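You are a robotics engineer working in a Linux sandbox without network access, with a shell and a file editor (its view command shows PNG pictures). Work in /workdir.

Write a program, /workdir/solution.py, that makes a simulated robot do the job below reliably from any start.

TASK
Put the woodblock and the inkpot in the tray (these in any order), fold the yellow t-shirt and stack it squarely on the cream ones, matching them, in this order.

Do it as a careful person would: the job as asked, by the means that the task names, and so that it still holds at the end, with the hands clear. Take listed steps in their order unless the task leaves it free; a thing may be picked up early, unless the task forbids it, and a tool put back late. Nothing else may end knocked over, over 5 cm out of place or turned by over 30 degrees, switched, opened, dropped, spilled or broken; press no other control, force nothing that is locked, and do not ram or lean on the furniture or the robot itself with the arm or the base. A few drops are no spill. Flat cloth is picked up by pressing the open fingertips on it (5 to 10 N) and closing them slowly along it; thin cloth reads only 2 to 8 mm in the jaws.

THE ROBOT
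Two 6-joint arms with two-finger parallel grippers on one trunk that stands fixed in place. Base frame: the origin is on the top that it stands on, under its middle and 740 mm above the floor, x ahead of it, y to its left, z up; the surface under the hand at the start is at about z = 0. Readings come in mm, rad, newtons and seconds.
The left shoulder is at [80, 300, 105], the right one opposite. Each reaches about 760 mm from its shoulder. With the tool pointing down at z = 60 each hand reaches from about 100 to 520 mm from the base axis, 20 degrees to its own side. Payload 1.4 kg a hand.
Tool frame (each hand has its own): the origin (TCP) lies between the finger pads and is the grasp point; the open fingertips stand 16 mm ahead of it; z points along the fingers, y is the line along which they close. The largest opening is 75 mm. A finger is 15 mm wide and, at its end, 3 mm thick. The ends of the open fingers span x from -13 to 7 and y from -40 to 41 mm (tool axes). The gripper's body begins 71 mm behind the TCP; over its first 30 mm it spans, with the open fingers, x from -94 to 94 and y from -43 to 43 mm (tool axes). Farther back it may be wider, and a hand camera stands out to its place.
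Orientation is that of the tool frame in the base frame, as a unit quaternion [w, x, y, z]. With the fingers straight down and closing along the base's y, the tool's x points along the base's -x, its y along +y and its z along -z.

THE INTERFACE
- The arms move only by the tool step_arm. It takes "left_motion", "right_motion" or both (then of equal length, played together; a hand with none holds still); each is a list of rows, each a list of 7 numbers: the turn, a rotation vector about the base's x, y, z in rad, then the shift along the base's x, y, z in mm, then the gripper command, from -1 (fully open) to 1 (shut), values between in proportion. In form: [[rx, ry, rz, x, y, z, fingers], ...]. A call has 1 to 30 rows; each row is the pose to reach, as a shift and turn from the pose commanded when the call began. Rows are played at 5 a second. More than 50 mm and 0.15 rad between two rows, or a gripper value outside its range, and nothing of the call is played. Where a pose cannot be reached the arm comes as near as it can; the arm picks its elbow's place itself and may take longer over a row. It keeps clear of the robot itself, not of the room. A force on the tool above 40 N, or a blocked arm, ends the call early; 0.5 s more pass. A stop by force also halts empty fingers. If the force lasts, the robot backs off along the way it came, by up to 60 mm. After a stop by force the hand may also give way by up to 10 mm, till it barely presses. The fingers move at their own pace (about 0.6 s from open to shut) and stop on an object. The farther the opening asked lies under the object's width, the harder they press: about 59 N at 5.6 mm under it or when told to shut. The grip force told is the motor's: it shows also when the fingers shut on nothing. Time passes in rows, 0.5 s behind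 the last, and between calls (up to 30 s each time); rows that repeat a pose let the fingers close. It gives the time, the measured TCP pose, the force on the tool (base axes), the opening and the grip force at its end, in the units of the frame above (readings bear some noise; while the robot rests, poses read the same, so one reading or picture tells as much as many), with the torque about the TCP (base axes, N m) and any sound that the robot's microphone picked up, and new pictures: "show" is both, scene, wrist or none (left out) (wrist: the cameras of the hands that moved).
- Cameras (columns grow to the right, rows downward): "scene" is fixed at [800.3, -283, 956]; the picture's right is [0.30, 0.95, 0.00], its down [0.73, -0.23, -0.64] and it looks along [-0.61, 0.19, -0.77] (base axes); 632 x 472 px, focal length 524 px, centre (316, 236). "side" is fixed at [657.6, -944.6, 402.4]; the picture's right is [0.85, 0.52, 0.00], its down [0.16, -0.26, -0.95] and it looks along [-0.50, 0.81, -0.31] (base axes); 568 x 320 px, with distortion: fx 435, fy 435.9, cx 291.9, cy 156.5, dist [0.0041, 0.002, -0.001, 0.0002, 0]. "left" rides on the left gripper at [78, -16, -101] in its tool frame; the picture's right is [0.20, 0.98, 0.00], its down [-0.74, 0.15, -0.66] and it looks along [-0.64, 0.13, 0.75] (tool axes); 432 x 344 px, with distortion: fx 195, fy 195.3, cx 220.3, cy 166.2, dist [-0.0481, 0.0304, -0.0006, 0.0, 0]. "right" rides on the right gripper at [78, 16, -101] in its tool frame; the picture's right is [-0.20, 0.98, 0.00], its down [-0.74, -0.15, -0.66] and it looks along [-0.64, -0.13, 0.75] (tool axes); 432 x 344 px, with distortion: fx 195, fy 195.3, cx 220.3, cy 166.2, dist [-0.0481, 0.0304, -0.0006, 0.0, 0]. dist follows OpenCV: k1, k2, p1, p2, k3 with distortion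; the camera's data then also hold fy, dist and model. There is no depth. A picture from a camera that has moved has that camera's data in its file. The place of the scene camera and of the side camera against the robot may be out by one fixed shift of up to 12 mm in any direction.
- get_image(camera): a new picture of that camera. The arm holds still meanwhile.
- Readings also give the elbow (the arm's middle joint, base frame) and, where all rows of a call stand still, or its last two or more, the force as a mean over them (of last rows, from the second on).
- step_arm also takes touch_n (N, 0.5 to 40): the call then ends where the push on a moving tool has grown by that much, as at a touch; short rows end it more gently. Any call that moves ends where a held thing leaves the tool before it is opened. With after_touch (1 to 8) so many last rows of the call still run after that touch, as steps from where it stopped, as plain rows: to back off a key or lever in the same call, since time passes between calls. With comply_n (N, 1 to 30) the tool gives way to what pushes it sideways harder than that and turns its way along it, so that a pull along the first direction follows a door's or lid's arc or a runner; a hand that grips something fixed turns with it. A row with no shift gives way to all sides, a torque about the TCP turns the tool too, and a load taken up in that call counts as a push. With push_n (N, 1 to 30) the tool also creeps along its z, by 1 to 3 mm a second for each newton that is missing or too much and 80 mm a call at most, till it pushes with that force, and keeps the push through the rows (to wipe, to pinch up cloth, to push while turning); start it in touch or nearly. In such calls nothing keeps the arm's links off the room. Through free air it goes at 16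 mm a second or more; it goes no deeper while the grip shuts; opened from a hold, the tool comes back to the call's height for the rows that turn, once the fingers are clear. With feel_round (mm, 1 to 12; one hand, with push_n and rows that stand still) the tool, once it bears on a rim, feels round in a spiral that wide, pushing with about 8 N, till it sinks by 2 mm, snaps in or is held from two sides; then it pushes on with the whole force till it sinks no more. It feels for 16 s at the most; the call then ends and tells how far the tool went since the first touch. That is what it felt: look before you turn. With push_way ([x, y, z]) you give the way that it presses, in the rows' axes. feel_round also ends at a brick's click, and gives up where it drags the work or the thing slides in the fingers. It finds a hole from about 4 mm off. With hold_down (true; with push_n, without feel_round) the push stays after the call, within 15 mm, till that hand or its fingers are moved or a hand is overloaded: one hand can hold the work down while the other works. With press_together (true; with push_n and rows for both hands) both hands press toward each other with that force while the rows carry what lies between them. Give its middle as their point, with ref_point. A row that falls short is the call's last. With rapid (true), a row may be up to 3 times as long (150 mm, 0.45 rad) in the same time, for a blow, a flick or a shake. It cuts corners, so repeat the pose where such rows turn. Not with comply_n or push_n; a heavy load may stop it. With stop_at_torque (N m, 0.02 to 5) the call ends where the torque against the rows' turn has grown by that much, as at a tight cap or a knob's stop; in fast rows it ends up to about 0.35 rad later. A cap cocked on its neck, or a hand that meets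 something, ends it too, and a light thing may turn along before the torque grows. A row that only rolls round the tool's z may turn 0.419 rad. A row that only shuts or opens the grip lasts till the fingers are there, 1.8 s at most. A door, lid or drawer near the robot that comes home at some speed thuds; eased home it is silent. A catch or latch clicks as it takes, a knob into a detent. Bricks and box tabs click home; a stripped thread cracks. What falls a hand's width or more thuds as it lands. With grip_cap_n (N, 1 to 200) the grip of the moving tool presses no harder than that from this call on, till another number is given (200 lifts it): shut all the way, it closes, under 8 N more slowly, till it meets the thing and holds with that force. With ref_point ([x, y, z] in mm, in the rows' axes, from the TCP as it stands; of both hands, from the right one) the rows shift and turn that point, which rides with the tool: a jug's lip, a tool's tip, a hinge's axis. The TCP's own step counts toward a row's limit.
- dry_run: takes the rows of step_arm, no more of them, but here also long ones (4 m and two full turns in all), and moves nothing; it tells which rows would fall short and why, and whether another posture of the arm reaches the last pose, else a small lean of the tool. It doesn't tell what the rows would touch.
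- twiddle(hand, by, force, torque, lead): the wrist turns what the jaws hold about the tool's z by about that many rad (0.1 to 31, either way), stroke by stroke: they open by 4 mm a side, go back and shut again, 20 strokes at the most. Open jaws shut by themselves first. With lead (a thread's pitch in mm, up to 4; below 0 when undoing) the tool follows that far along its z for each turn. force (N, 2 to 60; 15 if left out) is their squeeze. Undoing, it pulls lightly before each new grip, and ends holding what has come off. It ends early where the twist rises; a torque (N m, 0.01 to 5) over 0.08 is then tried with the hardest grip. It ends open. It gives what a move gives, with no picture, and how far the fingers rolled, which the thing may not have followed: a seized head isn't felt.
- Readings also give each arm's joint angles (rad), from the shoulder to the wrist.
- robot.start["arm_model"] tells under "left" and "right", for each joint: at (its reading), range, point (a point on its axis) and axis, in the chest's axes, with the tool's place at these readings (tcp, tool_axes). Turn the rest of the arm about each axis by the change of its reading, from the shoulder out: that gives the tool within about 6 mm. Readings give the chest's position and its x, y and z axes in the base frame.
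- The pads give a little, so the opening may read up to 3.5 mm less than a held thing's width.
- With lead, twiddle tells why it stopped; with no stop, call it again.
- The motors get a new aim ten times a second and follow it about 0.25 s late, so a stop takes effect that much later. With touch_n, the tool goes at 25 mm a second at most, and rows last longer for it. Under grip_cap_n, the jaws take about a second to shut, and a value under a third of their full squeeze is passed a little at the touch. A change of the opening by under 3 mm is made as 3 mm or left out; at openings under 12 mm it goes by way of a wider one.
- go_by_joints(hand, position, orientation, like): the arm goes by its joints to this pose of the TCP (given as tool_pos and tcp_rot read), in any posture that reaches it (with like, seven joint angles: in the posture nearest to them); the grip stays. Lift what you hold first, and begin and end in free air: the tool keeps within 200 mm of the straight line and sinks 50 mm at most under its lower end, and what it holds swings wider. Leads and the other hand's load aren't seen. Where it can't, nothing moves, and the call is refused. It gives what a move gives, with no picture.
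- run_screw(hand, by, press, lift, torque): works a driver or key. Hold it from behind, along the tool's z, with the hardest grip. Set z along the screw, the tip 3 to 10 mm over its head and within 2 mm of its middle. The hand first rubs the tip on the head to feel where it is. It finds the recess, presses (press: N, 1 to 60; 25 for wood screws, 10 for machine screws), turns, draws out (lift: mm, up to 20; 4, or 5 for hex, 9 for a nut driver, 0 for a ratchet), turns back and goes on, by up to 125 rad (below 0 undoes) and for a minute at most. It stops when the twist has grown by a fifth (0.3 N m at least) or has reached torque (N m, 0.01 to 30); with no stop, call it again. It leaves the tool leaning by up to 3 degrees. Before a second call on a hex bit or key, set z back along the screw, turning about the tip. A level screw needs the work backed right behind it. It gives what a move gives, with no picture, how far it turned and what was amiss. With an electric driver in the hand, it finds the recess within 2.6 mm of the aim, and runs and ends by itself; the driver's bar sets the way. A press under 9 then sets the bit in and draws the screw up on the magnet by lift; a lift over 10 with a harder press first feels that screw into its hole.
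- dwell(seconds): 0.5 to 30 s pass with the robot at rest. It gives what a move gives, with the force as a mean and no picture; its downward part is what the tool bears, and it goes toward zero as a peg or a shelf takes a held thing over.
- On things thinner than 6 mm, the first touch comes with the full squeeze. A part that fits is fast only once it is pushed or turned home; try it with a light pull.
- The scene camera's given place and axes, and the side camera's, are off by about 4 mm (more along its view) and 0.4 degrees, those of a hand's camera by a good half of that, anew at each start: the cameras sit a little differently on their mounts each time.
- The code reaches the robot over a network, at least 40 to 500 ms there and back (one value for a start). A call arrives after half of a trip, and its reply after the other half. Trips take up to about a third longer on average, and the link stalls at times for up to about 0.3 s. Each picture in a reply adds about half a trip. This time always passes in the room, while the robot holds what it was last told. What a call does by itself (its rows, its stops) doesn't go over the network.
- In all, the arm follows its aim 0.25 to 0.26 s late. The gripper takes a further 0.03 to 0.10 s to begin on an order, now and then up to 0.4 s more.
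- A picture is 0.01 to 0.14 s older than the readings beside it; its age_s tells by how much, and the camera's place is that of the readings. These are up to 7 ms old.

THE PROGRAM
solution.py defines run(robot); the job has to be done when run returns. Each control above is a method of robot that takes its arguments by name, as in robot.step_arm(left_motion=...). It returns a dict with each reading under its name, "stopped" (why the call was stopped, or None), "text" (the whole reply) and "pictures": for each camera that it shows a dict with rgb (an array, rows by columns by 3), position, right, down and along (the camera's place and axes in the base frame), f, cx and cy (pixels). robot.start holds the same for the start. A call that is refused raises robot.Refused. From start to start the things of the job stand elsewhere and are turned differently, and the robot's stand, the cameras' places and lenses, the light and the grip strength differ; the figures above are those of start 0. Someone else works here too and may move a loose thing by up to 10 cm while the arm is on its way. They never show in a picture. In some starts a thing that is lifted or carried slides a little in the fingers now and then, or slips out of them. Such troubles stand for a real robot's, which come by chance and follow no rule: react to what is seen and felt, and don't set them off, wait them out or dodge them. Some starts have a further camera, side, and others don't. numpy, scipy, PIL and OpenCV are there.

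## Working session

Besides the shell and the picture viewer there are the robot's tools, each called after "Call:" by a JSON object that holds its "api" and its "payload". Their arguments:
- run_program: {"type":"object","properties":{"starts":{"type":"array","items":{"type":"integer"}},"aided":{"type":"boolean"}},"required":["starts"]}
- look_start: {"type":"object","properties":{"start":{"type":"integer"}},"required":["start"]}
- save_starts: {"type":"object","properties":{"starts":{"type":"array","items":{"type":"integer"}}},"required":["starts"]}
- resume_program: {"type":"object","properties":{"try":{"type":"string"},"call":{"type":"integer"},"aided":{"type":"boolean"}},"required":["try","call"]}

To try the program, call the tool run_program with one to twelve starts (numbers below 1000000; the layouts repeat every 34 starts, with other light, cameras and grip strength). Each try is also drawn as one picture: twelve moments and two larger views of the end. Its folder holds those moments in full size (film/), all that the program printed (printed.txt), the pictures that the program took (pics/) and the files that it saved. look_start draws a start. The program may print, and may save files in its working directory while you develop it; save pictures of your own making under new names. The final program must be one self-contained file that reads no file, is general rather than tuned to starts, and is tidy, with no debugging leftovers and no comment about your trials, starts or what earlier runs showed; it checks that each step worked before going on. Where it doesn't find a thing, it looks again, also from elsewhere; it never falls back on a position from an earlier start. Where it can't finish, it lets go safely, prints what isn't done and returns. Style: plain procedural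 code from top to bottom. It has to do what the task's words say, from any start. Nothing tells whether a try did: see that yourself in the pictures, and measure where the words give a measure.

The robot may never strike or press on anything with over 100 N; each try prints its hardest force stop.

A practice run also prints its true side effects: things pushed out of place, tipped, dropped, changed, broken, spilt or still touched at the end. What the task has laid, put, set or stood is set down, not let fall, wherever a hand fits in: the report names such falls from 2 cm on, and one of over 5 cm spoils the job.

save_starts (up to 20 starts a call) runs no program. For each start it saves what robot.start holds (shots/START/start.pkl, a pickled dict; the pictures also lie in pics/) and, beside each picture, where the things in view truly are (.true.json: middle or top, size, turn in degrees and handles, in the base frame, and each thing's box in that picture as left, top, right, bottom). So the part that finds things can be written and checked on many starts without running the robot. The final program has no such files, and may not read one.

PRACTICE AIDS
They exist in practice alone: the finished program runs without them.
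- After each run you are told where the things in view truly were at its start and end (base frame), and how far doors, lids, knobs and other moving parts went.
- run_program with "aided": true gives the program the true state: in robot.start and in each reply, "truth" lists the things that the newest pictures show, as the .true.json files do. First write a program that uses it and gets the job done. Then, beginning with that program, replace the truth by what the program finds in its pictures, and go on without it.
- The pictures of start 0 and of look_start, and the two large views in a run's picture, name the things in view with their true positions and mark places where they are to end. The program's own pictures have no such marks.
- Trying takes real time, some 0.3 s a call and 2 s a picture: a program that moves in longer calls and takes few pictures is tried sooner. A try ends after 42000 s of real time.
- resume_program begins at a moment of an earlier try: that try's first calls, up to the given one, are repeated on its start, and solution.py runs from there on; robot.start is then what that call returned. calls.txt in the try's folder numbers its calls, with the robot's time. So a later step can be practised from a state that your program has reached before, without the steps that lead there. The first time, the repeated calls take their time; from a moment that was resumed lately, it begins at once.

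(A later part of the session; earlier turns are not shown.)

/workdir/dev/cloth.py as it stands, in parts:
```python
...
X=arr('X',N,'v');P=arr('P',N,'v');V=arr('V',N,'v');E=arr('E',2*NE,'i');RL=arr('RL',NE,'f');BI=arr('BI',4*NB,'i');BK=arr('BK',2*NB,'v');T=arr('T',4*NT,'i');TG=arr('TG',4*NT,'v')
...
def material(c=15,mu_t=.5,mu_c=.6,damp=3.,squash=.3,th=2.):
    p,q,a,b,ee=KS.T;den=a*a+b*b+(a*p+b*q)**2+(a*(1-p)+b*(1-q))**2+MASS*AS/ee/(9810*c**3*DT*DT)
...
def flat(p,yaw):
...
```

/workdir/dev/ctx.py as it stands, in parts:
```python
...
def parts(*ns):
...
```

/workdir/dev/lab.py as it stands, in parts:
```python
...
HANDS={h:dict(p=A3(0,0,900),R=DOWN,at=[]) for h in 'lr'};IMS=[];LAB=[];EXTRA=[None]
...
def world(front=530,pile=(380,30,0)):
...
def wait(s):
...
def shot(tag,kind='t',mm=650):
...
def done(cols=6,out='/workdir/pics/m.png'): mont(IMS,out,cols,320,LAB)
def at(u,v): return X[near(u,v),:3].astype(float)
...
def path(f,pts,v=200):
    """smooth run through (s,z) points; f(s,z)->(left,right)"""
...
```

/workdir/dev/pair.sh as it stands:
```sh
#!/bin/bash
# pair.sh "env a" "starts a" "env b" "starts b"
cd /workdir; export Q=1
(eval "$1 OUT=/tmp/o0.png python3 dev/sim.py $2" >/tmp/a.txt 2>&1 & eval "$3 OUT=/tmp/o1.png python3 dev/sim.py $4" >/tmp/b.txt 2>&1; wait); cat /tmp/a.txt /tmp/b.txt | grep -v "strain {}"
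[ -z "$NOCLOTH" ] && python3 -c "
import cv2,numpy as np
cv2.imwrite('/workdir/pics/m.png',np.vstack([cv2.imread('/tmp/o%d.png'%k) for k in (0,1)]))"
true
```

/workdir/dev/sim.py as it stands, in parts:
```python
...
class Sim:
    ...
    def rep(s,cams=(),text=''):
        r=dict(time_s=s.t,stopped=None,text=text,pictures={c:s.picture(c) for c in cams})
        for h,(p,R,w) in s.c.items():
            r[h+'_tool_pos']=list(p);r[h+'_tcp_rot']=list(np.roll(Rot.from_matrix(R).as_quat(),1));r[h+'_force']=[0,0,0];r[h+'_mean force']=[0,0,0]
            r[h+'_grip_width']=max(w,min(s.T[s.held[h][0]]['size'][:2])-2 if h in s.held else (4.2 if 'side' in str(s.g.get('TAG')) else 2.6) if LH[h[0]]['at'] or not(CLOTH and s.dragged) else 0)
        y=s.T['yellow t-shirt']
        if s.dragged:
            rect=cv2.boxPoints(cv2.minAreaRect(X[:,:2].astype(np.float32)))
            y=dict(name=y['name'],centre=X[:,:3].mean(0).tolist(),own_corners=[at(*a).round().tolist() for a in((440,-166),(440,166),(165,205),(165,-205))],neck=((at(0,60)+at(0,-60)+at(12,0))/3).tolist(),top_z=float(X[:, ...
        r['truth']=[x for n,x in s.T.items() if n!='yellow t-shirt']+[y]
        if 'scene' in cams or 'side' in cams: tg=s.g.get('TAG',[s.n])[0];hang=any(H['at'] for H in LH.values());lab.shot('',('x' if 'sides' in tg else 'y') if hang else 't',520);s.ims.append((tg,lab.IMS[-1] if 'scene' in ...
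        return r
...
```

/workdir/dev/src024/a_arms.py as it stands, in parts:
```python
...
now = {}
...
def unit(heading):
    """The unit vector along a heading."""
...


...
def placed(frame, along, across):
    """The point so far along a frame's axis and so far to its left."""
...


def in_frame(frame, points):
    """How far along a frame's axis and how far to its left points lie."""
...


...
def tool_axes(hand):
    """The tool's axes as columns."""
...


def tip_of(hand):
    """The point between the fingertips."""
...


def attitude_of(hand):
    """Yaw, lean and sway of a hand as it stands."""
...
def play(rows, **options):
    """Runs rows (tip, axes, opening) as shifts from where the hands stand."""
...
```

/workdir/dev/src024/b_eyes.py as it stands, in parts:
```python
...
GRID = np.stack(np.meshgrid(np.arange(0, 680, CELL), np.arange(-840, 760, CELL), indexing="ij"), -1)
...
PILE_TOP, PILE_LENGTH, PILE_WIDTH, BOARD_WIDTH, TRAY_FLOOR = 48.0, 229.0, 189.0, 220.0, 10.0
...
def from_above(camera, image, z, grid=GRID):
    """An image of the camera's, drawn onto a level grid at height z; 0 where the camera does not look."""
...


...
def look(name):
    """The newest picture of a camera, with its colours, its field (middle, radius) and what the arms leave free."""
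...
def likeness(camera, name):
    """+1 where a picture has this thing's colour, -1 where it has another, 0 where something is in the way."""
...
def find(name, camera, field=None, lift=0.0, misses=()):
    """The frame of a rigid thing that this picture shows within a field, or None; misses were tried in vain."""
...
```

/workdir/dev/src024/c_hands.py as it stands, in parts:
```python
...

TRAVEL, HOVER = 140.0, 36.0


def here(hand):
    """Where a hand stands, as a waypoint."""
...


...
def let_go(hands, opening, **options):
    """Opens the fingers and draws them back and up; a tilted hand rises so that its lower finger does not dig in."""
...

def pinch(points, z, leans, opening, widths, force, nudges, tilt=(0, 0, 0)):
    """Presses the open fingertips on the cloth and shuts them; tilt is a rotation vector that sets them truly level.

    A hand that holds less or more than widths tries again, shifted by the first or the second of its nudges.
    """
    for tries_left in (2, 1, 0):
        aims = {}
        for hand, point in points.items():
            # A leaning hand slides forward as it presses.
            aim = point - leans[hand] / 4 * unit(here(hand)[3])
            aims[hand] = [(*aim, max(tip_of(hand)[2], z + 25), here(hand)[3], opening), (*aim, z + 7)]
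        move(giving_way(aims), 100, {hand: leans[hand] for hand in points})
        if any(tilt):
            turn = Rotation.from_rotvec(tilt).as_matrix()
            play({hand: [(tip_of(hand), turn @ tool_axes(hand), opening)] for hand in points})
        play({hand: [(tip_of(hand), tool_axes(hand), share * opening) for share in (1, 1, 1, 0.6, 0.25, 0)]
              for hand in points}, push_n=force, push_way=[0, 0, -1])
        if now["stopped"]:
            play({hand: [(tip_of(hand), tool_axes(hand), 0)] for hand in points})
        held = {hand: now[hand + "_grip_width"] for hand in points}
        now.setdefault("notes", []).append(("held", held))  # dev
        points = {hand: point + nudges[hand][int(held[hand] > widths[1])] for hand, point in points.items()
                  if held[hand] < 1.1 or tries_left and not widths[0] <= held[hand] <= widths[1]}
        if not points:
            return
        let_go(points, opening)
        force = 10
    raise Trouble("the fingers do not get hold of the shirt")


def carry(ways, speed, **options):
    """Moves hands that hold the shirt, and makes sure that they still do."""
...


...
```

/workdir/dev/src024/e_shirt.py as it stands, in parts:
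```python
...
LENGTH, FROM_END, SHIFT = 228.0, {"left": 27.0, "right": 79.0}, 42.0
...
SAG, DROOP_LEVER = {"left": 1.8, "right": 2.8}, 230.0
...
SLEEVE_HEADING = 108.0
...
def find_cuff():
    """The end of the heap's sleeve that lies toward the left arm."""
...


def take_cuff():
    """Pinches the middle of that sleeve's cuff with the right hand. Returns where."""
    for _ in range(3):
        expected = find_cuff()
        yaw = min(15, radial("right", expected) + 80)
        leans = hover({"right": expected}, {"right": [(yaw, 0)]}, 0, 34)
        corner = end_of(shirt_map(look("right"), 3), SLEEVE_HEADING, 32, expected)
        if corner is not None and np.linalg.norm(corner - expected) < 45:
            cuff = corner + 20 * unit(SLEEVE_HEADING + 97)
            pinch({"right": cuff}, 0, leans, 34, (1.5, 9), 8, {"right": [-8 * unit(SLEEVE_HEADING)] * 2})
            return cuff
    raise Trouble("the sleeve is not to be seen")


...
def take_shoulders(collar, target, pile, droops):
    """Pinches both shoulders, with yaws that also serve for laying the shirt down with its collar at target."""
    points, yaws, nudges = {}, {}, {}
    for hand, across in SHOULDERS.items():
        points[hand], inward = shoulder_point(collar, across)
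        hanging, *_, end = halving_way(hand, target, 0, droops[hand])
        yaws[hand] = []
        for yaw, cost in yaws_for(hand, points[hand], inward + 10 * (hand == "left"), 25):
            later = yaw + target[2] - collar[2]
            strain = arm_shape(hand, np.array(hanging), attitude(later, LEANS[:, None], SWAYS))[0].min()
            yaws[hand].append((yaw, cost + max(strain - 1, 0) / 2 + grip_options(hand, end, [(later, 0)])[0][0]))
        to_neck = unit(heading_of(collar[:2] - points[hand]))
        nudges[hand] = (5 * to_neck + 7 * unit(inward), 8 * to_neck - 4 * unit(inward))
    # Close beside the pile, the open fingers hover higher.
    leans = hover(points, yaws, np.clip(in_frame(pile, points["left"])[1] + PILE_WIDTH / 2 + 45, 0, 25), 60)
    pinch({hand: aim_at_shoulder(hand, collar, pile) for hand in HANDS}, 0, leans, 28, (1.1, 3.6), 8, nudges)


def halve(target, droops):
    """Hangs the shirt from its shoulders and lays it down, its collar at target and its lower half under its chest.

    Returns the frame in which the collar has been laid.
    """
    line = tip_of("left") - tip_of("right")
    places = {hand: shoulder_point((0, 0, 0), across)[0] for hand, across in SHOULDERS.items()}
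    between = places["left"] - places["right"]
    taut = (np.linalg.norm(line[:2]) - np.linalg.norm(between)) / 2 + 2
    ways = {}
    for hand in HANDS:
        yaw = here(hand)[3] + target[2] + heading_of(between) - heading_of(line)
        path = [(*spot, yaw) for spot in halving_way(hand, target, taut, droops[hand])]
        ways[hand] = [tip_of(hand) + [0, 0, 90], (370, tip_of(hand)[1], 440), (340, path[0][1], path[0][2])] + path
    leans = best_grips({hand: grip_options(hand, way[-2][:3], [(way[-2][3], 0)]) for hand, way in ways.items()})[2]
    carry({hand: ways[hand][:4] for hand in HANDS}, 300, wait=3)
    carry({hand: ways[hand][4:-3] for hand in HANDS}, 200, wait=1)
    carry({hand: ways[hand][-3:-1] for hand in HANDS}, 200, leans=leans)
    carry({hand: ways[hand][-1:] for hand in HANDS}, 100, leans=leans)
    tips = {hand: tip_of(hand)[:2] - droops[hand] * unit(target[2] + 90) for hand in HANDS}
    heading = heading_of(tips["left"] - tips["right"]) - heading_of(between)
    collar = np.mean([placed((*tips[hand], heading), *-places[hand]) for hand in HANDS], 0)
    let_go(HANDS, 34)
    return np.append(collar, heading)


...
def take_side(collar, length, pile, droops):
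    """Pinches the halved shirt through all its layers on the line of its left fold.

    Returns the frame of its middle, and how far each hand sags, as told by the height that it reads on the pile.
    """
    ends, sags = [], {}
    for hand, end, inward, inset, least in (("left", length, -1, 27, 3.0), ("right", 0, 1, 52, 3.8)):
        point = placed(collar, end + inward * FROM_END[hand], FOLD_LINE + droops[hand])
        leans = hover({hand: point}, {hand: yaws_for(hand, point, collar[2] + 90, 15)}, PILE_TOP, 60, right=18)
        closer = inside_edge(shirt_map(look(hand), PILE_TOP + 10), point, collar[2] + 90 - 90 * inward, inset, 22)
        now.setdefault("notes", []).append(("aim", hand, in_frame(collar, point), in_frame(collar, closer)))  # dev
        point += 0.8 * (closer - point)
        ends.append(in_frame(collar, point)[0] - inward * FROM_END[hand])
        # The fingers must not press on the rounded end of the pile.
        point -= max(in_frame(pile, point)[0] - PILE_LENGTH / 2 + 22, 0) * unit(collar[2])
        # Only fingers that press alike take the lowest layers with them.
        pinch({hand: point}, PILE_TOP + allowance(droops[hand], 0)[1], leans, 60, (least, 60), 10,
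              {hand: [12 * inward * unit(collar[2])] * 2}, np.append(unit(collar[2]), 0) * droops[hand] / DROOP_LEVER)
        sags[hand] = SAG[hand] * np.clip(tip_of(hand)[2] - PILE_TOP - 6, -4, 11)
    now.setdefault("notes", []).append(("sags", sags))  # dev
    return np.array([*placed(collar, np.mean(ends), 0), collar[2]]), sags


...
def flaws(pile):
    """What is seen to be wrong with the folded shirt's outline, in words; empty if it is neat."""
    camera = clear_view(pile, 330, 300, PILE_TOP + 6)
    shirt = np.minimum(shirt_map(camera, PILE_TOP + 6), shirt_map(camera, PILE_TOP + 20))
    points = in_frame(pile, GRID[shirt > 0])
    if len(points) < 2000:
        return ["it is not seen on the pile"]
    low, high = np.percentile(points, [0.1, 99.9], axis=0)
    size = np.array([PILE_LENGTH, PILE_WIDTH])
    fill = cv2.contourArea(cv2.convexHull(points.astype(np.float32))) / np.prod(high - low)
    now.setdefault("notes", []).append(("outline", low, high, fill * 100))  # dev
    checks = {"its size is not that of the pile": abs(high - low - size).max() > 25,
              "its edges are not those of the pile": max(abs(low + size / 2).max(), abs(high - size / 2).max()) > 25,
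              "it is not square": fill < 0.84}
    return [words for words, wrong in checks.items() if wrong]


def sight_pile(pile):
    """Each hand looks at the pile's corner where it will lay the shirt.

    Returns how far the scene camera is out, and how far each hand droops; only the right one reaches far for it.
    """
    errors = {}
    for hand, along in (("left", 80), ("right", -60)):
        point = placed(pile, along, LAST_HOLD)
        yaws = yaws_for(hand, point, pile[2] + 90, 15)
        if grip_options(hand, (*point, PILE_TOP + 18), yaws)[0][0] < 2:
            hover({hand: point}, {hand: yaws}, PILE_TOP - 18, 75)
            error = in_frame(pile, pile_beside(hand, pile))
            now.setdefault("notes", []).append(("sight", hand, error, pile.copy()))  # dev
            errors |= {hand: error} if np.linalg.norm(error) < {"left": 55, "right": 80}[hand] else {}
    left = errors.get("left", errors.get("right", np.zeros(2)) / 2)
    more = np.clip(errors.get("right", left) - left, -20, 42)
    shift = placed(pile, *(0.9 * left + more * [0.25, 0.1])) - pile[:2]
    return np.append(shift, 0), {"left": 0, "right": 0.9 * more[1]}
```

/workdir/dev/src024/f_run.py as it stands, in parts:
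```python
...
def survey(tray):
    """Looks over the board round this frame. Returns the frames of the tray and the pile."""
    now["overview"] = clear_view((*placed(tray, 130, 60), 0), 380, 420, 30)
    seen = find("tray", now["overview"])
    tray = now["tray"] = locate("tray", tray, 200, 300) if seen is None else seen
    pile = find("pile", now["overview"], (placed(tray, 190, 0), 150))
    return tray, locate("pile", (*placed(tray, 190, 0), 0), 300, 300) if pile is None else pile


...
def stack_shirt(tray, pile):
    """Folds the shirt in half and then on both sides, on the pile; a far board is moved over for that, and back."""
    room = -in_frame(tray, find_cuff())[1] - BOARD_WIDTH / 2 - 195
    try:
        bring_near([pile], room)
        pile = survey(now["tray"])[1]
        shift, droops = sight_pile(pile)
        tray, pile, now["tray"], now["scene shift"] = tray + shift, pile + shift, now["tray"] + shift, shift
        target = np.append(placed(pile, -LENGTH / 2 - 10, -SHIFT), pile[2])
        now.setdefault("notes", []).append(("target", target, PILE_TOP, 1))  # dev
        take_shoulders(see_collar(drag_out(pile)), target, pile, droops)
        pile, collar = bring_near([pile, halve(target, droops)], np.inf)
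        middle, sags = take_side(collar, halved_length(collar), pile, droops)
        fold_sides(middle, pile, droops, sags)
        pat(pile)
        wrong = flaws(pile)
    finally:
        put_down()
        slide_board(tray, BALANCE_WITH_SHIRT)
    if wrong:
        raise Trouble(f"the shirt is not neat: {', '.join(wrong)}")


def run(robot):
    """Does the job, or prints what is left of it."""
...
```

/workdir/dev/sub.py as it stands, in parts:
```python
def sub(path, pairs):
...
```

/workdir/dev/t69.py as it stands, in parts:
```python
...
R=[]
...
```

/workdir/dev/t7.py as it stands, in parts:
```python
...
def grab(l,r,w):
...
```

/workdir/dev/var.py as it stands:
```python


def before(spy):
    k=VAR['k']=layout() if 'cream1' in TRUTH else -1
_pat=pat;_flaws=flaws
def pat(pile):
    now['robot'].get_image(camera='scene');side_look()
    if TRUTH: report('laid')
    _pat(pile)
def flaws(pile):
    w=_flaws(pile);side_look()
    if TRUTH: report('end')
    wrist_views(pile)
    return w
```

```bash
cd /workdir/dev; python3 t69.py take_shoulders 20 21 22 23 | cut -c1-150 | awk '$7>3.2 || $9<45'; echo; python3 t69.py drag_out 20 21 22 23 | cut -c1-150 | awk '$7>4.2 || $9<45'; cat sub.py; cat chk.sh
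```

```text
21 327 left  dt  3.8 w  0.0 F 44.3 | next let_go w 27.9 F  0.0 | None ['stops so far: 1, the hardest at 62 N']
22 337 left  dt  3.3 w  0.0 F 35.7 | next let_go w 27.6 F  0.1 | None []
22 361 left  dt  3.1 w  0.0 F 43.4 | next let_go w 27.8 F  0.0 | None []
22 361 left  dt  7.2 w  0.0 F 44.3 | next let_go w 28.1 F  0.1 | None []
20 278 left  dt  7.4 w  1.9 F 44.4 | next .carry w  1.9 F 44.5 | None []
23 362 left  dt  3.4 w  2.0 F 43.0 | next .carry w  1.6 F 42.2 | None []
20 288 left  dt  3.6 w  2.1 F 43.3 | next .carry w  2.1 F 43.0 | None []
22 338 left  dt  7.5 w  2.1 F 44.0 | next .carry w  2.1 F 43.3 | None []
20 281 left  dt  3.5 w  2.2 F 42.4 | next .carry w  2.2 F 42.5 | None []
21 315 left  dt  7.6 w  2.2 F 44.1 | next .carry w  2.2 F 44.0 | None []
21 330 left  dt  3.9 w  2.2 F 44.3 | next .carry w  2.2 F 44.2 | None []
23 350 left  dt  2.7 w  2.2 F 42.9 | next .carry w  2.1 F 42.9 | None []
21 313 left  dt  3.4 w  2.3 F 42.0 | next .carry w  2.3 F 42.1 | None []
23 349 left  dt 11.8 w  2.4 F  8.6 | next .carry w  1.9 F  6.3 | None []
23 364 left  dt  7.5 w  2.6 F 39.2 | next .carry w  2.6 F 38.2 | None []
22 321 left  dt  8.5 w  2.9 F 20.3 | next .carry w  2.9 F 19.0 | None []
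23 367 left  dt  7.2 w  3.0 F 19.1 | next .carry w  2.9 F 18.1 | None []
21 309 right dt 11.7 w  0.0 F 15.9 | next let_go w 27.7 F  0.0 | None []
21 315 right dt  7.6 w  1.7 F 43.3 | next .carry w  1.6 F 43.1 | None []
23 350 right dt  2.7 w  2.0 F 42.5 | next .carry w  2.0 F 42.3 | None []
23 369 right dt  7.1 w  2.1 F 44.9 | next .carry w  2.1 F 45.0 | None []
20 281 right dt  3.5 w  2.2 F 40.7 | next .carry w  2.2 F 41.0 | None []
20 282 right dt  4.2 w  2.2 F 43.3 | next .carry w  2.0 F 43.4 | None []
20 292 right dt  3.0 w  2.2 F 41.1 | next .carry w  2.2 F 40.7 | None []
21 319 right dt  3.4 w  2.2 F 44.0 | next .carry w  2.2 F 44.1 | None []
22 333 right dt  4.0 w  2.2 F 40.8 | next .carry w  2.2 F 41.2 | None []
23 349 right dt 11.8 w  2.2 F 44.0 | next .carry w  1.9 F 43.5 | None []
23 359 right dt  7.2 w  2.2 F 44.4 | next .carry w  2.2 F 44.3 | None []
21 320 right dt  6.9 w  2.3 F 44.3 | next .carry w  2.2 F 44.4 | None []
21 329 right dt  7.0 w  2.3 F 43.6 | next .carry w  2.3 F 44.2 | None []
22 331 right dt  3.1 w  2.3 F 42.7 | next .carry w  2.2 F 42.4 | None []
20 280 right dt  2.3 w  2.4 F 42.0 | next .carry w  2.2 F 40.0 | None []
23 353 right dt  7.8 w  2.4 F 41.8 | next .carry w  2.2 F 40.9 | None []
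20 288 right dt  3.6 w  2.5 F 37.2 | next .carry w  2.3 F 36.1 | None []
21 330 right dt  3.9 w  2.5 F 40.4 | next .carry w  2.2 F 39.6 | None []
20 274 right dt  7.4 w  2.6 F 19.3 | next .carry w  2.3 F 18.2 | None []
20 301 right dt  7.0 w  2.6 F 40.7 | next .carry w  2.4 F 40.8 | None []
21 323 right dt 11.2 w  2.6 F 44.4 | next .carry w  2.4 F 43.0 | None []
23 364 right dt  7.5 w  2.6 F 43.5 | next .carry w  2.6 F 43.0 | None []
21 313 right dt  3.4 w  2.7 F 44.7 | next .carry w  2.3 F 44.1 | None []
22 336 right dt  7.2 w  3.0 F  6.6 | next .carry w  1.9 F 56.7 | None []

23 347 right dt  3.0 w  2.0 F 35.5 | next .carry w  1.7 F 58.2 | None []
20 283 right dt  3.4 w  2.2 F 37.6 | next .carry w  2.2 F 37.6 | None []
23 367 right dt  7.8 w  2.4 F 27.7 | next .carry w  2.4 F 27.4 | None []
21 320 right dt  2.9 w  2.6 F 39.1 | next .carry w  2.6 F 39.2 | None []
22 306 right dt  3.0 w  2.7 F 37.4 | next .carry w  2.4 F 35.6 | None []
22 334 right dt  2.8 w  2.8 F 36.3 | next .carry w  2.5 F 35.2 | None []
22 337 right dt  7.4 w  2.8 F 29.5 | next .carry w  2.4 F 27.8 | None []
20 301 right dt  7.5 w  2.9 F 22.7 | next .carry w  2.7 F 22.6 | None []
22 321 right dt 11.9 w  2.9 F 29.3 | next .carry w  2.5 F 27.6 | None []
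22 331 right dt  3.0 w  2.9 F 37.9 | next .carry w  2.7 F 37.4 | None []
22 361 right dt  2.5 w  2.9 F 44.0 | next .carry w  2.9 F 43.9 | None []
23 359 right dt  2.6 w  2.9 F 37.9 | next .carry w  2.9 F 37.3 | None []
21 311 right dt  2.4 w  3.0 F 39.5 | next .carry w  3.0 F 38.9 | None []
22 336 right dt  7.2 w  3.9 F 10.8 | next .carry w  3.5 F  8.3 | None []
21 328 right dt  2.0 w  4.1 F 38.8 | next .carry w  4.1 F 37.7 | None []
20 278 right dt  7.5 w  4.4 F  9.1 | next .carry w  4.1 F  6.8 | None []
20 288 right dt  7.0 w  4.6 F  7.1 | next .carry w  3.0 F 49.9 | None []
22 324 right dt  7.4 w  4.6 F  8.3 | next .carry w  2.8 F 60.0 | None []
22 338 right dt  7.3 w  4.7 F 10.4 | next .carry w  4.4 F  7.5 | None []
21 339 right dt  7.2 w  5.2 F 10.0 | next .carry w  4.6 F  7.3 | None []
23 364 right dt  7.6 w  5.2 F  6.4 | next .carry w  2.6 F 50.0 | None []
21 315 right dt  7.2 w  5.9 F  7.2 | next .carry w  3.0 F 52.2 | None []
20 273 right dt  7.3 w  6.8 F  6.5 | next .carry w  2.7 F 56.8 | None []
def sub(path, pairs):
    s=open(path).read()
    for a,b in pairs:
        assert s.count(a)==1,(path,a,s.count(a))
        s=s.replace(a,b)
    open(path,'w').write(s)
#!/bin/bash
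# chk.sh "starts a" "starts b": planner check without cloth
S='SET="find_collar=lambda s,g,d,h,b:(1,g);inside_edge=lambda s,p,i,n,d:p;flaws=lambda p:[];end_of=lambda s,h,r,n=None:np.array(TRUTH[\"yellow t-shirt\"][\"own_corners\"][2][:2])+[-5,12.]"'
NOCLOTH=1 dev/pair.sh "$S" "$1" "$S" "$2"
```

```bash
cd /workdir
cat > /tmp/e.py <<'E'
import sys;sys.path.insert(0,'/workdir/dev')
from sub import sub
sub('/workdir/src/c_hands.py',[
('''TRAVEL, HOVER = 140.0, 36.0
''','''TRAVEL, HOVER = 140.0, 36.0
# How far a hand sways as it presses on the pile with both fingers alike.
GIVE = {"left": -1.5, "right": 1.2}
'''),
('''def pinch(points, z, leans, opening, widths, force, nudges, tilt=(0, 0, 0)):
    """Presses the open fingertips on the cloth and shuts them; tilt is a rotation vector that sets them truly level.
''','''def thickness(hand):
    """How thick the cloth in the jaws is; jaws that have hardly begun to squeeze it read much wider."""
    return now[hand + "_grip_width"] * (0.62 if now[hand + "_gripper_force"] < 8 else 1)


def pinch(points, z, leans, opening, widths, force, nudges, sways):
    """Presses the open fingertips on the cloth and shuts them; a hand in sways is swayed so as to be truly level.
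'''),
('''        if any(tilt):
            turn = Rotation.from_rotvec(tilt).as_matrix()
            play({hand: [(tip_of(hand), turn @ tool_axes(hand), opening)] for hand in points})
''','''        for hand in filter(sways.get, sways):
            turn = Rotation.from_rotvec(np.radians(sways[hand]) * np.append(unit(here(hand)[3]), 0)).as_matrix()
            play({hand: [(tip_of(hand), turn @ tool_axes(hand), opening)]})
        if_level = {hand: attitude_of(hand)[2] + GIVE[hand] for hand in sways}
'''),
('''        held = {hand: now[hand + "_grip_width"] for hand in points}
''','''        held = {hand: thickness(hand) for hand in points}
'''),
('''        let_go(points, opening)
        force = 10
''','''        # A hand that bears on one finger gives way toward level, which tells how to set it next time.
        sways = {hand: sways[hand] + 1.5 * np.clip(attitude_of(hand)[2] - if_level[hand], -2, 2) for hand in sways}
        let_go(points, opening)
        force = 10
'''),
])
sub('/workdir/src/e_shirt.py',[
('''    for _ in range(3):
        expected = find_cuff()
        yaw''','''    corner = None
    # If the hand does not see the cuff where the scene camera has twice seen it, it follows its own camera.
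    for afresh in (True, True, False, False):
        expected = find_cuff() if afresh or corner is None else corner
        yaw'''),
('''{"right": [-8 * unit(SLEEVE_HEADING)] * 2})''','''{"right": [-8 * unit(SLEEVE_HEADING)] * 2}, {})'''),
('''(1.1, 3.6), 8, nudges)''','''(1.1, 3.6), 8, nudges, {})'''),
('''def halve(target, droops):''','''def shortfall(collar):
    """How far short of its due length the halved shirt is plainly seen to end."""
    camera = look("scene")
    lines = [[placed(collar, LENGTH - short, across) for short in range(50)] for across in (0, 45, 90)]
    bare = from_above(camera, likeness(camera, "shirt"), PILE_TOP + 10, lines) < -0.3
    now.setdefault("notes", []).append(("short", np.cumprod(bare, axis=1).sum(1)))  # dev
    return np.median(np.cumprod(bare, axis=1).sum(1))


def halve(target, droops):'''),
('''    carry({hand: ways[hand][4:-3] for hand in HANDS}, 200, wait=1)
    carry({hand: ways[hand][-3:-1] for hand in HANDS}, 200, leans=leans)
    carry({hand: ways[hand][-1:] for hand in HANDS}, 100, leans=leans)
''','''    outward = {hand: ways[hand][4:-3] for hand in HANDS}
    for _ in range(2):
        carry(outward, 200, wait=1)
        carry({hand: ways[hand][-3:-1] for hand in HANDS}, 200, leans=leans)
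        carry({hand: ways[hand][-1:] for hand in HANDS}, 100, leans=leans)
        lack = shortfall(target)
        if lack < 17:
            break
        # The hem has landed too near: the hands go back, and rise higher so as to draw it after them.
        outward = {hand: [way[-2], way[-3], np.add(way[-5], [0, 0, 1.2 * lack, 0]), way[-4]]
                   for hand, way in ways.items()}
'''),
('''[12 * inward * unit(collar[2])] * 2}, np.append(unit(collar[2]), 0) * droops[hand] / DROOP_LEVER)''',
 '''[12 * inward * unit(collar[2])] * 2}, {hand: np.degrees(droops[hand] / DROOP_LEVER)})'''),
])
sub('/workdir/src/f_run.py',[
('''    pile = find("pile", now["overview"], (placed(tray, 190, 0), 150))
''','''    pile = find("pile", now["overview"], (placed(tray, 190, 0), 150))
    now["overview shows pile"] = pile is not None
'''),
('''        tray, pile, now["tray"], now["scene shift"] = tray + shift, pile + shift, now["tray"] + shift, shift
''','''        pile = pile + shift
        if now["overview shows pile"]:
            # All else that the scene camera sees is out by as much.
            tray, now["tray"], now["scene shift"] = tray + shift, now["tray"] + shift, shift
'''),
])
sub('/workdir/src/e_shirt.py',[('''    Returns how far the scene camera is out, and how far each hand droops; only the right one reaches far for it.''',
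'''    Returns how far the pile's frame is out, and how far each hand droops; only the right one reaches far for it.''')])
E
python3 /tmp/e.py; cat > dev/t72.py <<'E'
"""second lay of a short halving, locally. t72.py half-of-seeds"""
from lab import *
import sys,ctx
from t7 import run,grab
MAT=[(10,.5,.6),(9,.6,.6),(11,.4,.8),(10,.8,.4)];px,py=400,20
g=ctx.parts('a','b','c','e');T=np.array([px-124,py-42,0.])
def trial(seed,low,gain):
    material(*MAT[seed%4]);x,y=T[:2];world(2000,(-900,0,0));flat((x,y),0);wait(.2)
    P={h:g['shoulder_point'](T,a)[0] for h,a in g['SHOULDERS'].items()};grab((*P['left'],-25),(*P['right'],25),28)
    W=np.hstack([np.array(g['halving_way'](h,T,2,0)) for h in('left','right')]);W=np.c_[W,[60,60,50,40,30,20,20,0,0]];W[1:7,[2,5]]-=low
    F=lambda *q:(q[:3],q[3:6],(0,-q[6],0))
    s=np.array([*P['left'],0,*P['right'],0,0]);run(F,[s,s+[10,0,90,10,0,90,15],W[0]+[60,0,-30,60,0,-30,0],W[0]],300);world(2000,(px,py,0));wait(1.2)
    def lay(out):
        run(F,out,200);wait(.7);run(F,[out[-1],W[-3],W[-2]],200);wait(.4);run(F,W[-2:],100);wait(.4)
        fold=np.array([X[abs(X[:,1]-y-k)<10,0].max()-x for k in(0,45,90)]);hem=np.array([at(428,k)[0]-x for k in(-95,0,95)]);shot('%d %d'%(seed,low),'ty',420)
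        return fold,hem,X[:,2].max()-48
    a=lay(W[:-3]);lack=max(236-np.median(a[0]),0);r=gain*lack
    b=lay([W[-1],W[-2],W[-3],W[-5]+[0,0,r,0,0,r,0],W[-4]])
    print(seed,low,gain,'first',*np.round(a[0]),'hem',*np.round(a[1]),round(a[2]),'| lack %d'%lack,'second',*np.round(b[0]),'hem',*np.round(b[1]),round(b[2]),flush=True)
k=int(sys.argv[1])
for seed in range(k,4,2):
    for low,gain in eval(sys.argv[2]): trial(seed,low,gain)
done(4,'/tmp/o%d.png'%k)
E
cd dev; time (python3 t72.py 0 "[(0,1.2),(45,1.2)]" & python3 t72.py 1 "[(0,1.2),(45,1.2)]"; wait)
```

```text
1 0 1.2 first 242.0 244.0 246.0 hem 76.0 84.0 94.0 43 | lack 0 second 243.0 245.0 248.0 hem 77.0 85.0 95.0 40
0 0 1.2 first 240.0 242.0 244.0 hem 72.0 80.0 91.0 44 | lack 0 second 240.0 242.0 244.0 hem 72.0 80.0 91.0 43
0 45 1.2 first 115.0 107.0 102.0 hem 100.0 91.0 85.0 58 | lack 128 second 119.0 107.0 102.0 hem 100.0 89.0 83.0 58
1 45 1.2 first 111.0 112.0 108.0 hem 105.0 100.0 94.0 56 | lack 124 second 109.0 111.0 104.0 hem 100.0 96.0 93.0 62
3 0 1.2 first 68.0 60.0 43.0 hem 39.0 29.0 29.0 94 | lack 175 second 48.0 43.0 42.0 hem 46.0 32.0 26.0 94
2 0 1.2 first 50.0 48.0 53.0 hem 43.0 50.0 37.0 127 | lack 186 second 53.0 49.0 51.0 hem 53.0 49.0 39.0 126
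3 45 1.2 first 45.0 44.0 52.0 hem 43.0 41.0 28.0 121 | lack 190 second 48.0 47.0 52.0 hem 45.0 39.0 34.0 120
Still running in the background as job /tmp/bash_jobs.1000/d1495455c8b0 (pid 22780).
```

```bash
kill -- -$(cat /tmp/bash_jobs.1000/d1495455c8b0/pid); cd /workdir/dev; python3 - <<'E'
from sub import sub
sub('t72.py',[("round(b[2]),flush=True)\n","round(b[2]),flush=True);let()\n"),("W[1:7,[2,5]]-=low","W[2:7,[2,5]]-=low;W[:5,[0,3]]-=low/2")])
E
time (timeout 300 python3 t72.py 0 "[(60,1.2)]" & timeout 300 python3 t72.py 1 "[(60,1.2)]"; wait)
```

```text
1 60 1.2 first 181.0 182.0 184.0 hem -9.0 5.0 1.0 45 | lack 54 second 202.0 205.0 211.0 hem 0.0 7.0 19.0 44
0 60 1.2 first 179.0 181.0 185.0 hem -17.0 6.0 -5.0 42 | lack 55 second 213.0 215.0 216.0 hem 18.0 26.0 36.0 43
2 60 1.2 first 178.0 180.0 183.0 hem -2.0 8.0 3.0 43 | lack 55 second 196.0 196.0 199.0 hem 12.0 3.0 4.0 43
3 60 1.2 first 185.0 186.0 188.0 hem 4.0 7.0 -5.0 42 | lack 50 second 224.0 226.0 229.0 hem 40.0 49.0 59.0 43
real	0m49.360s
user	1m37.086s
sys	0m0.346s
```

```bash
cd /workdir; cat > /tmp/e.py <<'E'
import sys;sys.path.insert(0,'/workdir/dev')
from sub import sub
sub('/workdir/src/e_shirt.py',[
('1.2 * lack','1.3 * lack'),
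('''    points = in_frame(pile, GRID[shirt > 0])
    if len(points) < 2000:
        return ["it is not seen on the pile"]
    low, high = np.percentile(points, [0.1, 99.9], axis=0)
    size = np.array([PILE_LENGTH, PILE_WIDTH])
''','''    if (shirt > 0).sum() < 2000:
        return ["it is not seen on the pile"]
    # What an arm hides of the pile's top is not held against it.
    points, size = in_frame(pile, GRID), np.array([PILE_LENGTH, PILE_WIDTH])
    points = points[(shirt > 0) | (shirt == 0) & (abs(points) < size / 2 - 8).all(-1)]
    low, high = np.percentile(points, [0.1, 99.9], axis=0)
'''),
])
E
python3 /tmp/e.py; dev/build.sh dev/spy.py dev/piles.py dev/var.py; cat dev/pair.sh; time N="held short" timeout 500 dev/chk.sh "7" "27" 2>&1 | tail -30 | cut -c1-220
```

```text
1350 solution.py
#!/bin/bash
# pair.sh "env a" "starts a" "env b" "starts b"
cd /workdir; export Q=1
(eval "$1 OUT=/tmp/o0.png python3 dev/sim.py $2" >/tmp/a.txt 2>&1 & eval "$3 OUT=/tmp/o1.png python3 dev/sim.py $4" >/tmp/b.txt 2>&1; wait); cat /tmp/a.txt /tmp/b.txt | grep -v "strain {}"
[ -z "$NOCLOTH" ] && python3 -c "
import cv2,numpy as np
cv2.imwrite('/workdir/pics/m.png',np.vstack([cv2.imread('/tmp/o%d.png'%k) for k in (0,1)]))"
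true
TROUBLE KeyError('right_gripper_force') [1322, 1277, 1250, 915, 905, 720, 697]
start 7 time 47.0 calls 25 cpu 4.0 {} 

TROUBLE KeyError('right_gripper_force') [1322, 1277, 1250, 915, 905, 720, 697]
start 27 time 47.6 calls 25 cpu 4.0 {} 

real	0m5.373s
user	0m9.972s
sys	0m0.569s
```

```bash
cd /workdir; sed -i "s/r\[h+'_force'\]=\[0,0,0\];/r[h+'_force']=[0,0,0];r[h+'_gripper_force']=50;/" dev/sim.py; sed -n 80,140p dev/sim.py | cut -c1-260; time N="held short" timeout 500 dev/chk.sh "7" "27" 2>&1 | tail -30 | cut -c1-260
```

```text
            d=s.g['gap'](s.balls('left'),s.g['RADII'],s.balls('right'),s.g['RADII'])
            if d<15: s.worst[tag,'gap']=min(s.worst.get((tag,'gap'),99),round(d))
        live=CLOTH and s.dragged
        for h in M:
            p,R,w=s.c[h];tip=p+16*R[:,2]
            if h in s.held:
                nm,off,dy=s.held[h];s.T[nm]['centre']=(tip+R@off).tolist();s.T[nm]['yaw']=dy+np.degrees(np.arctan2(R[1,1],R[0,1]))
                if w>20: del s.held[h];s.T[nm]['centre'][2]=10+s.T[nm]['size'][2]/2
            elif w<1 and not push_n and seq[h][0][2]>20:
                for nm in('inkpot','woodblock'):
                    if np.linalg.norm(tip-s.T[nm]['centre'])<30: s.held[h]=(nm,R.T@(s.T[nm]['centre']-tip),s.T[nm]['yaw']-np.degrees(np.arctan2(R[1,1],R[0,1])))
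        if push_n and np.linalg.norm(s.c[h][0]-seq[h][0][0])>12:
            d=s.c[h][0]-seq[h][0][0];d[2]=0;d*=1-17/np.linalg.norm(d)
            for nm in('stock board','cream1','cream0','tray','inkpot','woodblock'): s.T[nm]['centre']=(s.T[nm]['centre']+d).tolist()
            p=s.T['cream1'];lab.world(s.front,(*p['centre'][:2],p['yaw']-90))
            if s.dragged: X[:,:3]+=d
        elif push_n:
            J=[]
            for h in M:
                p,R,w=s.c[h];p=p.copy();p[2]=-16*R[2,2]+(48 if s.g['in_frame'](np.array([*s.T['cream1']['centre'][:2],0]),p).__abs__().max()<112 and abs(p[1]-s.T['cream1']['centre'][1])<105 else 0);s.c[h]=(p,R,w);LH[h[0]].update(p=p,R=R)
                if live and w<1: J+=s.grab(h,p,R,seq[h][0][2])
            for u in np.arange(1,7)/6*live:
                for a,q0,q1,qp,k in J: a[2][:]=q0+(qp-q0)*u
                if live: tick()
            for u in np.arange(1,25)/24*live:
                for a,q0,q1,qp,k in J: a[2][:]=qp+(q1-qp)*(u if k else np.sqrt(1-(1-u)**2))
                if live: tick()
        elif live and any(LH[h[0]]['at'] for h in HS):
            ts=np.clip((np.arange(1,6*n+16)[:,None]-np.arange(3,11))/6,0,n)
            for T in ts:
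                for h in M:
                    p=np.mean([seq[h][min(int(t),n-1)][0]*(1-(t-min(int(t),n-1)))+seq[h][min(int(t),n-1)+1][0]*(t-min(int(t),n-1)) for t in T],0);t=T.mean();k=min(int(t),n-1)
                    R=Rot.from_rotvec(Rot.from_matrix(seq[h][k+1][1]@seq[h][k][1].T).as_rotvec()*(t-k)).as_matrix()@seq[h][k][1];LH[h[0]].update(p=p,R=R)
                    if seq[h][k][2]>15: LH[h[0]]['at']=[]
                tick()
        if not s.dragged and 'right' in M and seq['right'][0][2]<1 and s.c['right'][2]>15:
            s.dragged=True;tip=s.c['right'][0];f='/tmp/dragged.npy'
            if not os.path.exists(f):
                lab.world(2000,(-900,0,0));cloth.flat((0,0),0);lab.wait(.5);lab.pinch((400,120,0),(400,-120,0));lab.go((340,100,170),(340,-100,170));lab.go((200,90,130),(200,-90,130));lab.go((130,70,50),(130,-100,50));lab.go((190,60,50),(190,-100,50));lab.let(
            lab.load(f);X[:,:2]-=(at(0,56)+at(0,-56))[:2]/2;X[:,:3]=X[:,:3]@Rz(np.radians(-14)).T+[tip[0]-150,tip[1]-170,0]
        if 0:
            cloth.flat((0,0),0);X[:,0]=np.minimum(X[:,0],500-X[:,0]);X[:,:2]+=s.c['right'][0][:2]+[-50,135]
        elif not CLOTH and s.dragged and len(M)==2 and seq['right'][0][2]<1 and s.c['right'][2]>15:
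            a,b=[s.c[h][0] for h in HS];ang=np.arctan2(*(a-b)[1::-1])-np.pi/2;cloth.flat((0,0),0);X[:,0]=np.minimum(X[:,0],460-X[:,0])-48;X[:,1]=np.clip(X[:,1],-190,190);X[:,:3]=X[:,:3]@Rz(ang).T+(a+b)/2*[1,1,0]+[0,0,50*(a[2]>50)]
        s.t+=n*.2+.8
        return s.rep({'both':['scene',*M],'scene':['scene'],'wrist':list(M),'none':[]}[show],text)
if __name__=='__main__':
    from mont import mont
    src=open('/workdir/solution.py').read();os.makedirs('/tmp/fk%d'%os.getpid(),exist_ok=True);os.chdir('/tmp/fk%d'%os.getpid());ims=[];labs=[]
    for i in map(int,sys.argv[1:]):
        g={};exec(compile(src,'solution.py','exec'),g);exec(os.environ.get('SET',''),g);f=Sim(i,g);t=time.time()
        if os.environ.get('Q'): g['print']=lambda *a,**k:print(*a) if str(a[0])[:4] in('TROU','Stop') else None
        g['run'](f);p=f.T['cream1']
        print('start',i,'time',round(f.t,1),'calls',f.n,'cpu',round(time.time()-t,1),f.worst,lab.fmt(lab.judge(p['centre'],p['yaw']-90)) if CLOTH and np.median(X[:,2])>45 and np.ptp(X[:,0])<400 and np.linalg.norm(X[:,:2].mean(0)-p['centre'][:2])<80 else '')
        if os.environ.get('L'): [print(e['tag'],np.array(e['r'].get('left_tool_pos',0)).round(),np.array(e['r'].get('right_tool_pos',0)).round(),e['strain'] and (e["strain"] if os.environ.get("FULL") else {h:max(v) for h,v in e["strain"].items()}),e.get('notes
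        if os.environ.get('N'): print(*[n for e in g['LOG'] for n in e.get('notes',[]) if n[0] in os.environ['N'].split()])
        print('   strain',{(e['tag'],h[0]):max(v) for e in g.get('LOG',[]) for h,v in (e['strain'] or {}).items() if max(v)>2.5})
        for tg,im in f.ims:
            if any(t in tg for t in os.environ.get('TAGS','.').split()) and im is not None: ims.append(im);labs.append('%d %s'%(i,tg[:22]))
        if CLOTH: lab.shot('end','t',330);ims.append(lab.IMS[-1]);labs.append('end');k=-len(ims)%COLS;ims+=[0*ims[-1]]*k;labs+=['']*k
    if CLOTH: mont(ims,os.environ.get('OUT','/workdir/pics/m.png'),COLS,int(os.environ.get('W',240)),labs)
start 7 time 123.5 calls 55 cpu 9.6 {('take_side.hover', 'right', 'jump'): 0.62} 
('held', {'right': 2.6}) ('held', {'left': 2.6, 'right': 2.6}) ('short', array([50, 50, 50])) ('short', array([50, 50, 50])) ('held', {'left': 4.2}) ('held', {'right': 4.2})
start 27 time 124.1 calls 55 cpu 9.7 {} 
('held', {'right': 2.6}) ('held', {'left': 2.6, 'right': 2.6}) ('short', array([50, 50, 50])) ('short', array([50, 50, 50])) ('held', {'left': 4.2}) ('held', {'right': 4.2})
real	0m10.975s
user	0m20.878s
sys	0m0.773s
```

```bash
cd /workdir; S='SET="find_collar=lambda s,g,d,h,b:(1,g);inside_edge=lambda s,p,i,n,d:p;flaws=lambda p:[];thickness=lambda h:2.9;end_of=lambda s,h,r,n=None:np.array(TRUTH[\"yellow t-shirt\"][\"own_corners\"][2][:2])+[-5,12.]"'; time N="held short outline lengths" timeout 550 dev/pair.sh "NOCLOTH=1 $S" "10" "" "3" 2>&1 | cut -c1-700
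```

```text
start 10 time 234.3 calls 106 cpu 13.1 {('halve.carry', 'left', 'jump'): 0.77} 
('held', {'right': 2.9}) ('held', {'left': 2.9, 'right': 2.9}) ('short', array([50, 50, 50])) ('short', array([50, 50, 50])) ('lengths', [229.5, 227.5, 226.5], array([276.5, -36. ,   5.9])) ('held', {'left': 2.9}) ('held', {'left': 2.9}) ('held', {'left': 2.9}) ('held', {'right': 2.9}) ('held', {'right': 2.9}) ('held', {'right': 2.9})
Stopped: the shirt is not neat: it is not seen on the pile. Not done: fold and stack the shirt.
start 3 time 122.4 calls 56 cpu 124.0 {} 
('held', {'right': 2.6}) ('held', {'left': 2.6, 'right': 2.6}) ('short', array([0, 0, 0])) ('lengths', [272.5, 275.5, 264.5], array([284.8, -31.1,  -7. ])) ('held', {'left': 4.2}) ('held', {'right': 4.2})
Traceback (most recent call last):
  File "<string>", line 3, in <module>
    cv2.imwrite('/workdir/pics/m.png',np.vstack([cv2.imread('/tmp/o%d.png'%k) for k in (0,1)]))
                                      ~~~~~~~~~^^^^^^^^^^^^^^^^^^^^^^^^^^^^^^^^^^^^^^^^^^^^^^^
ValueError: all the input array dimensions except for the concatenation axis must match exactly, but along dimension 1, the array at index 0 has size 1280 and the array at index 1 has size 1920
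real	2m5.630s
user	2m18.308s
sys	0m0.985s
```

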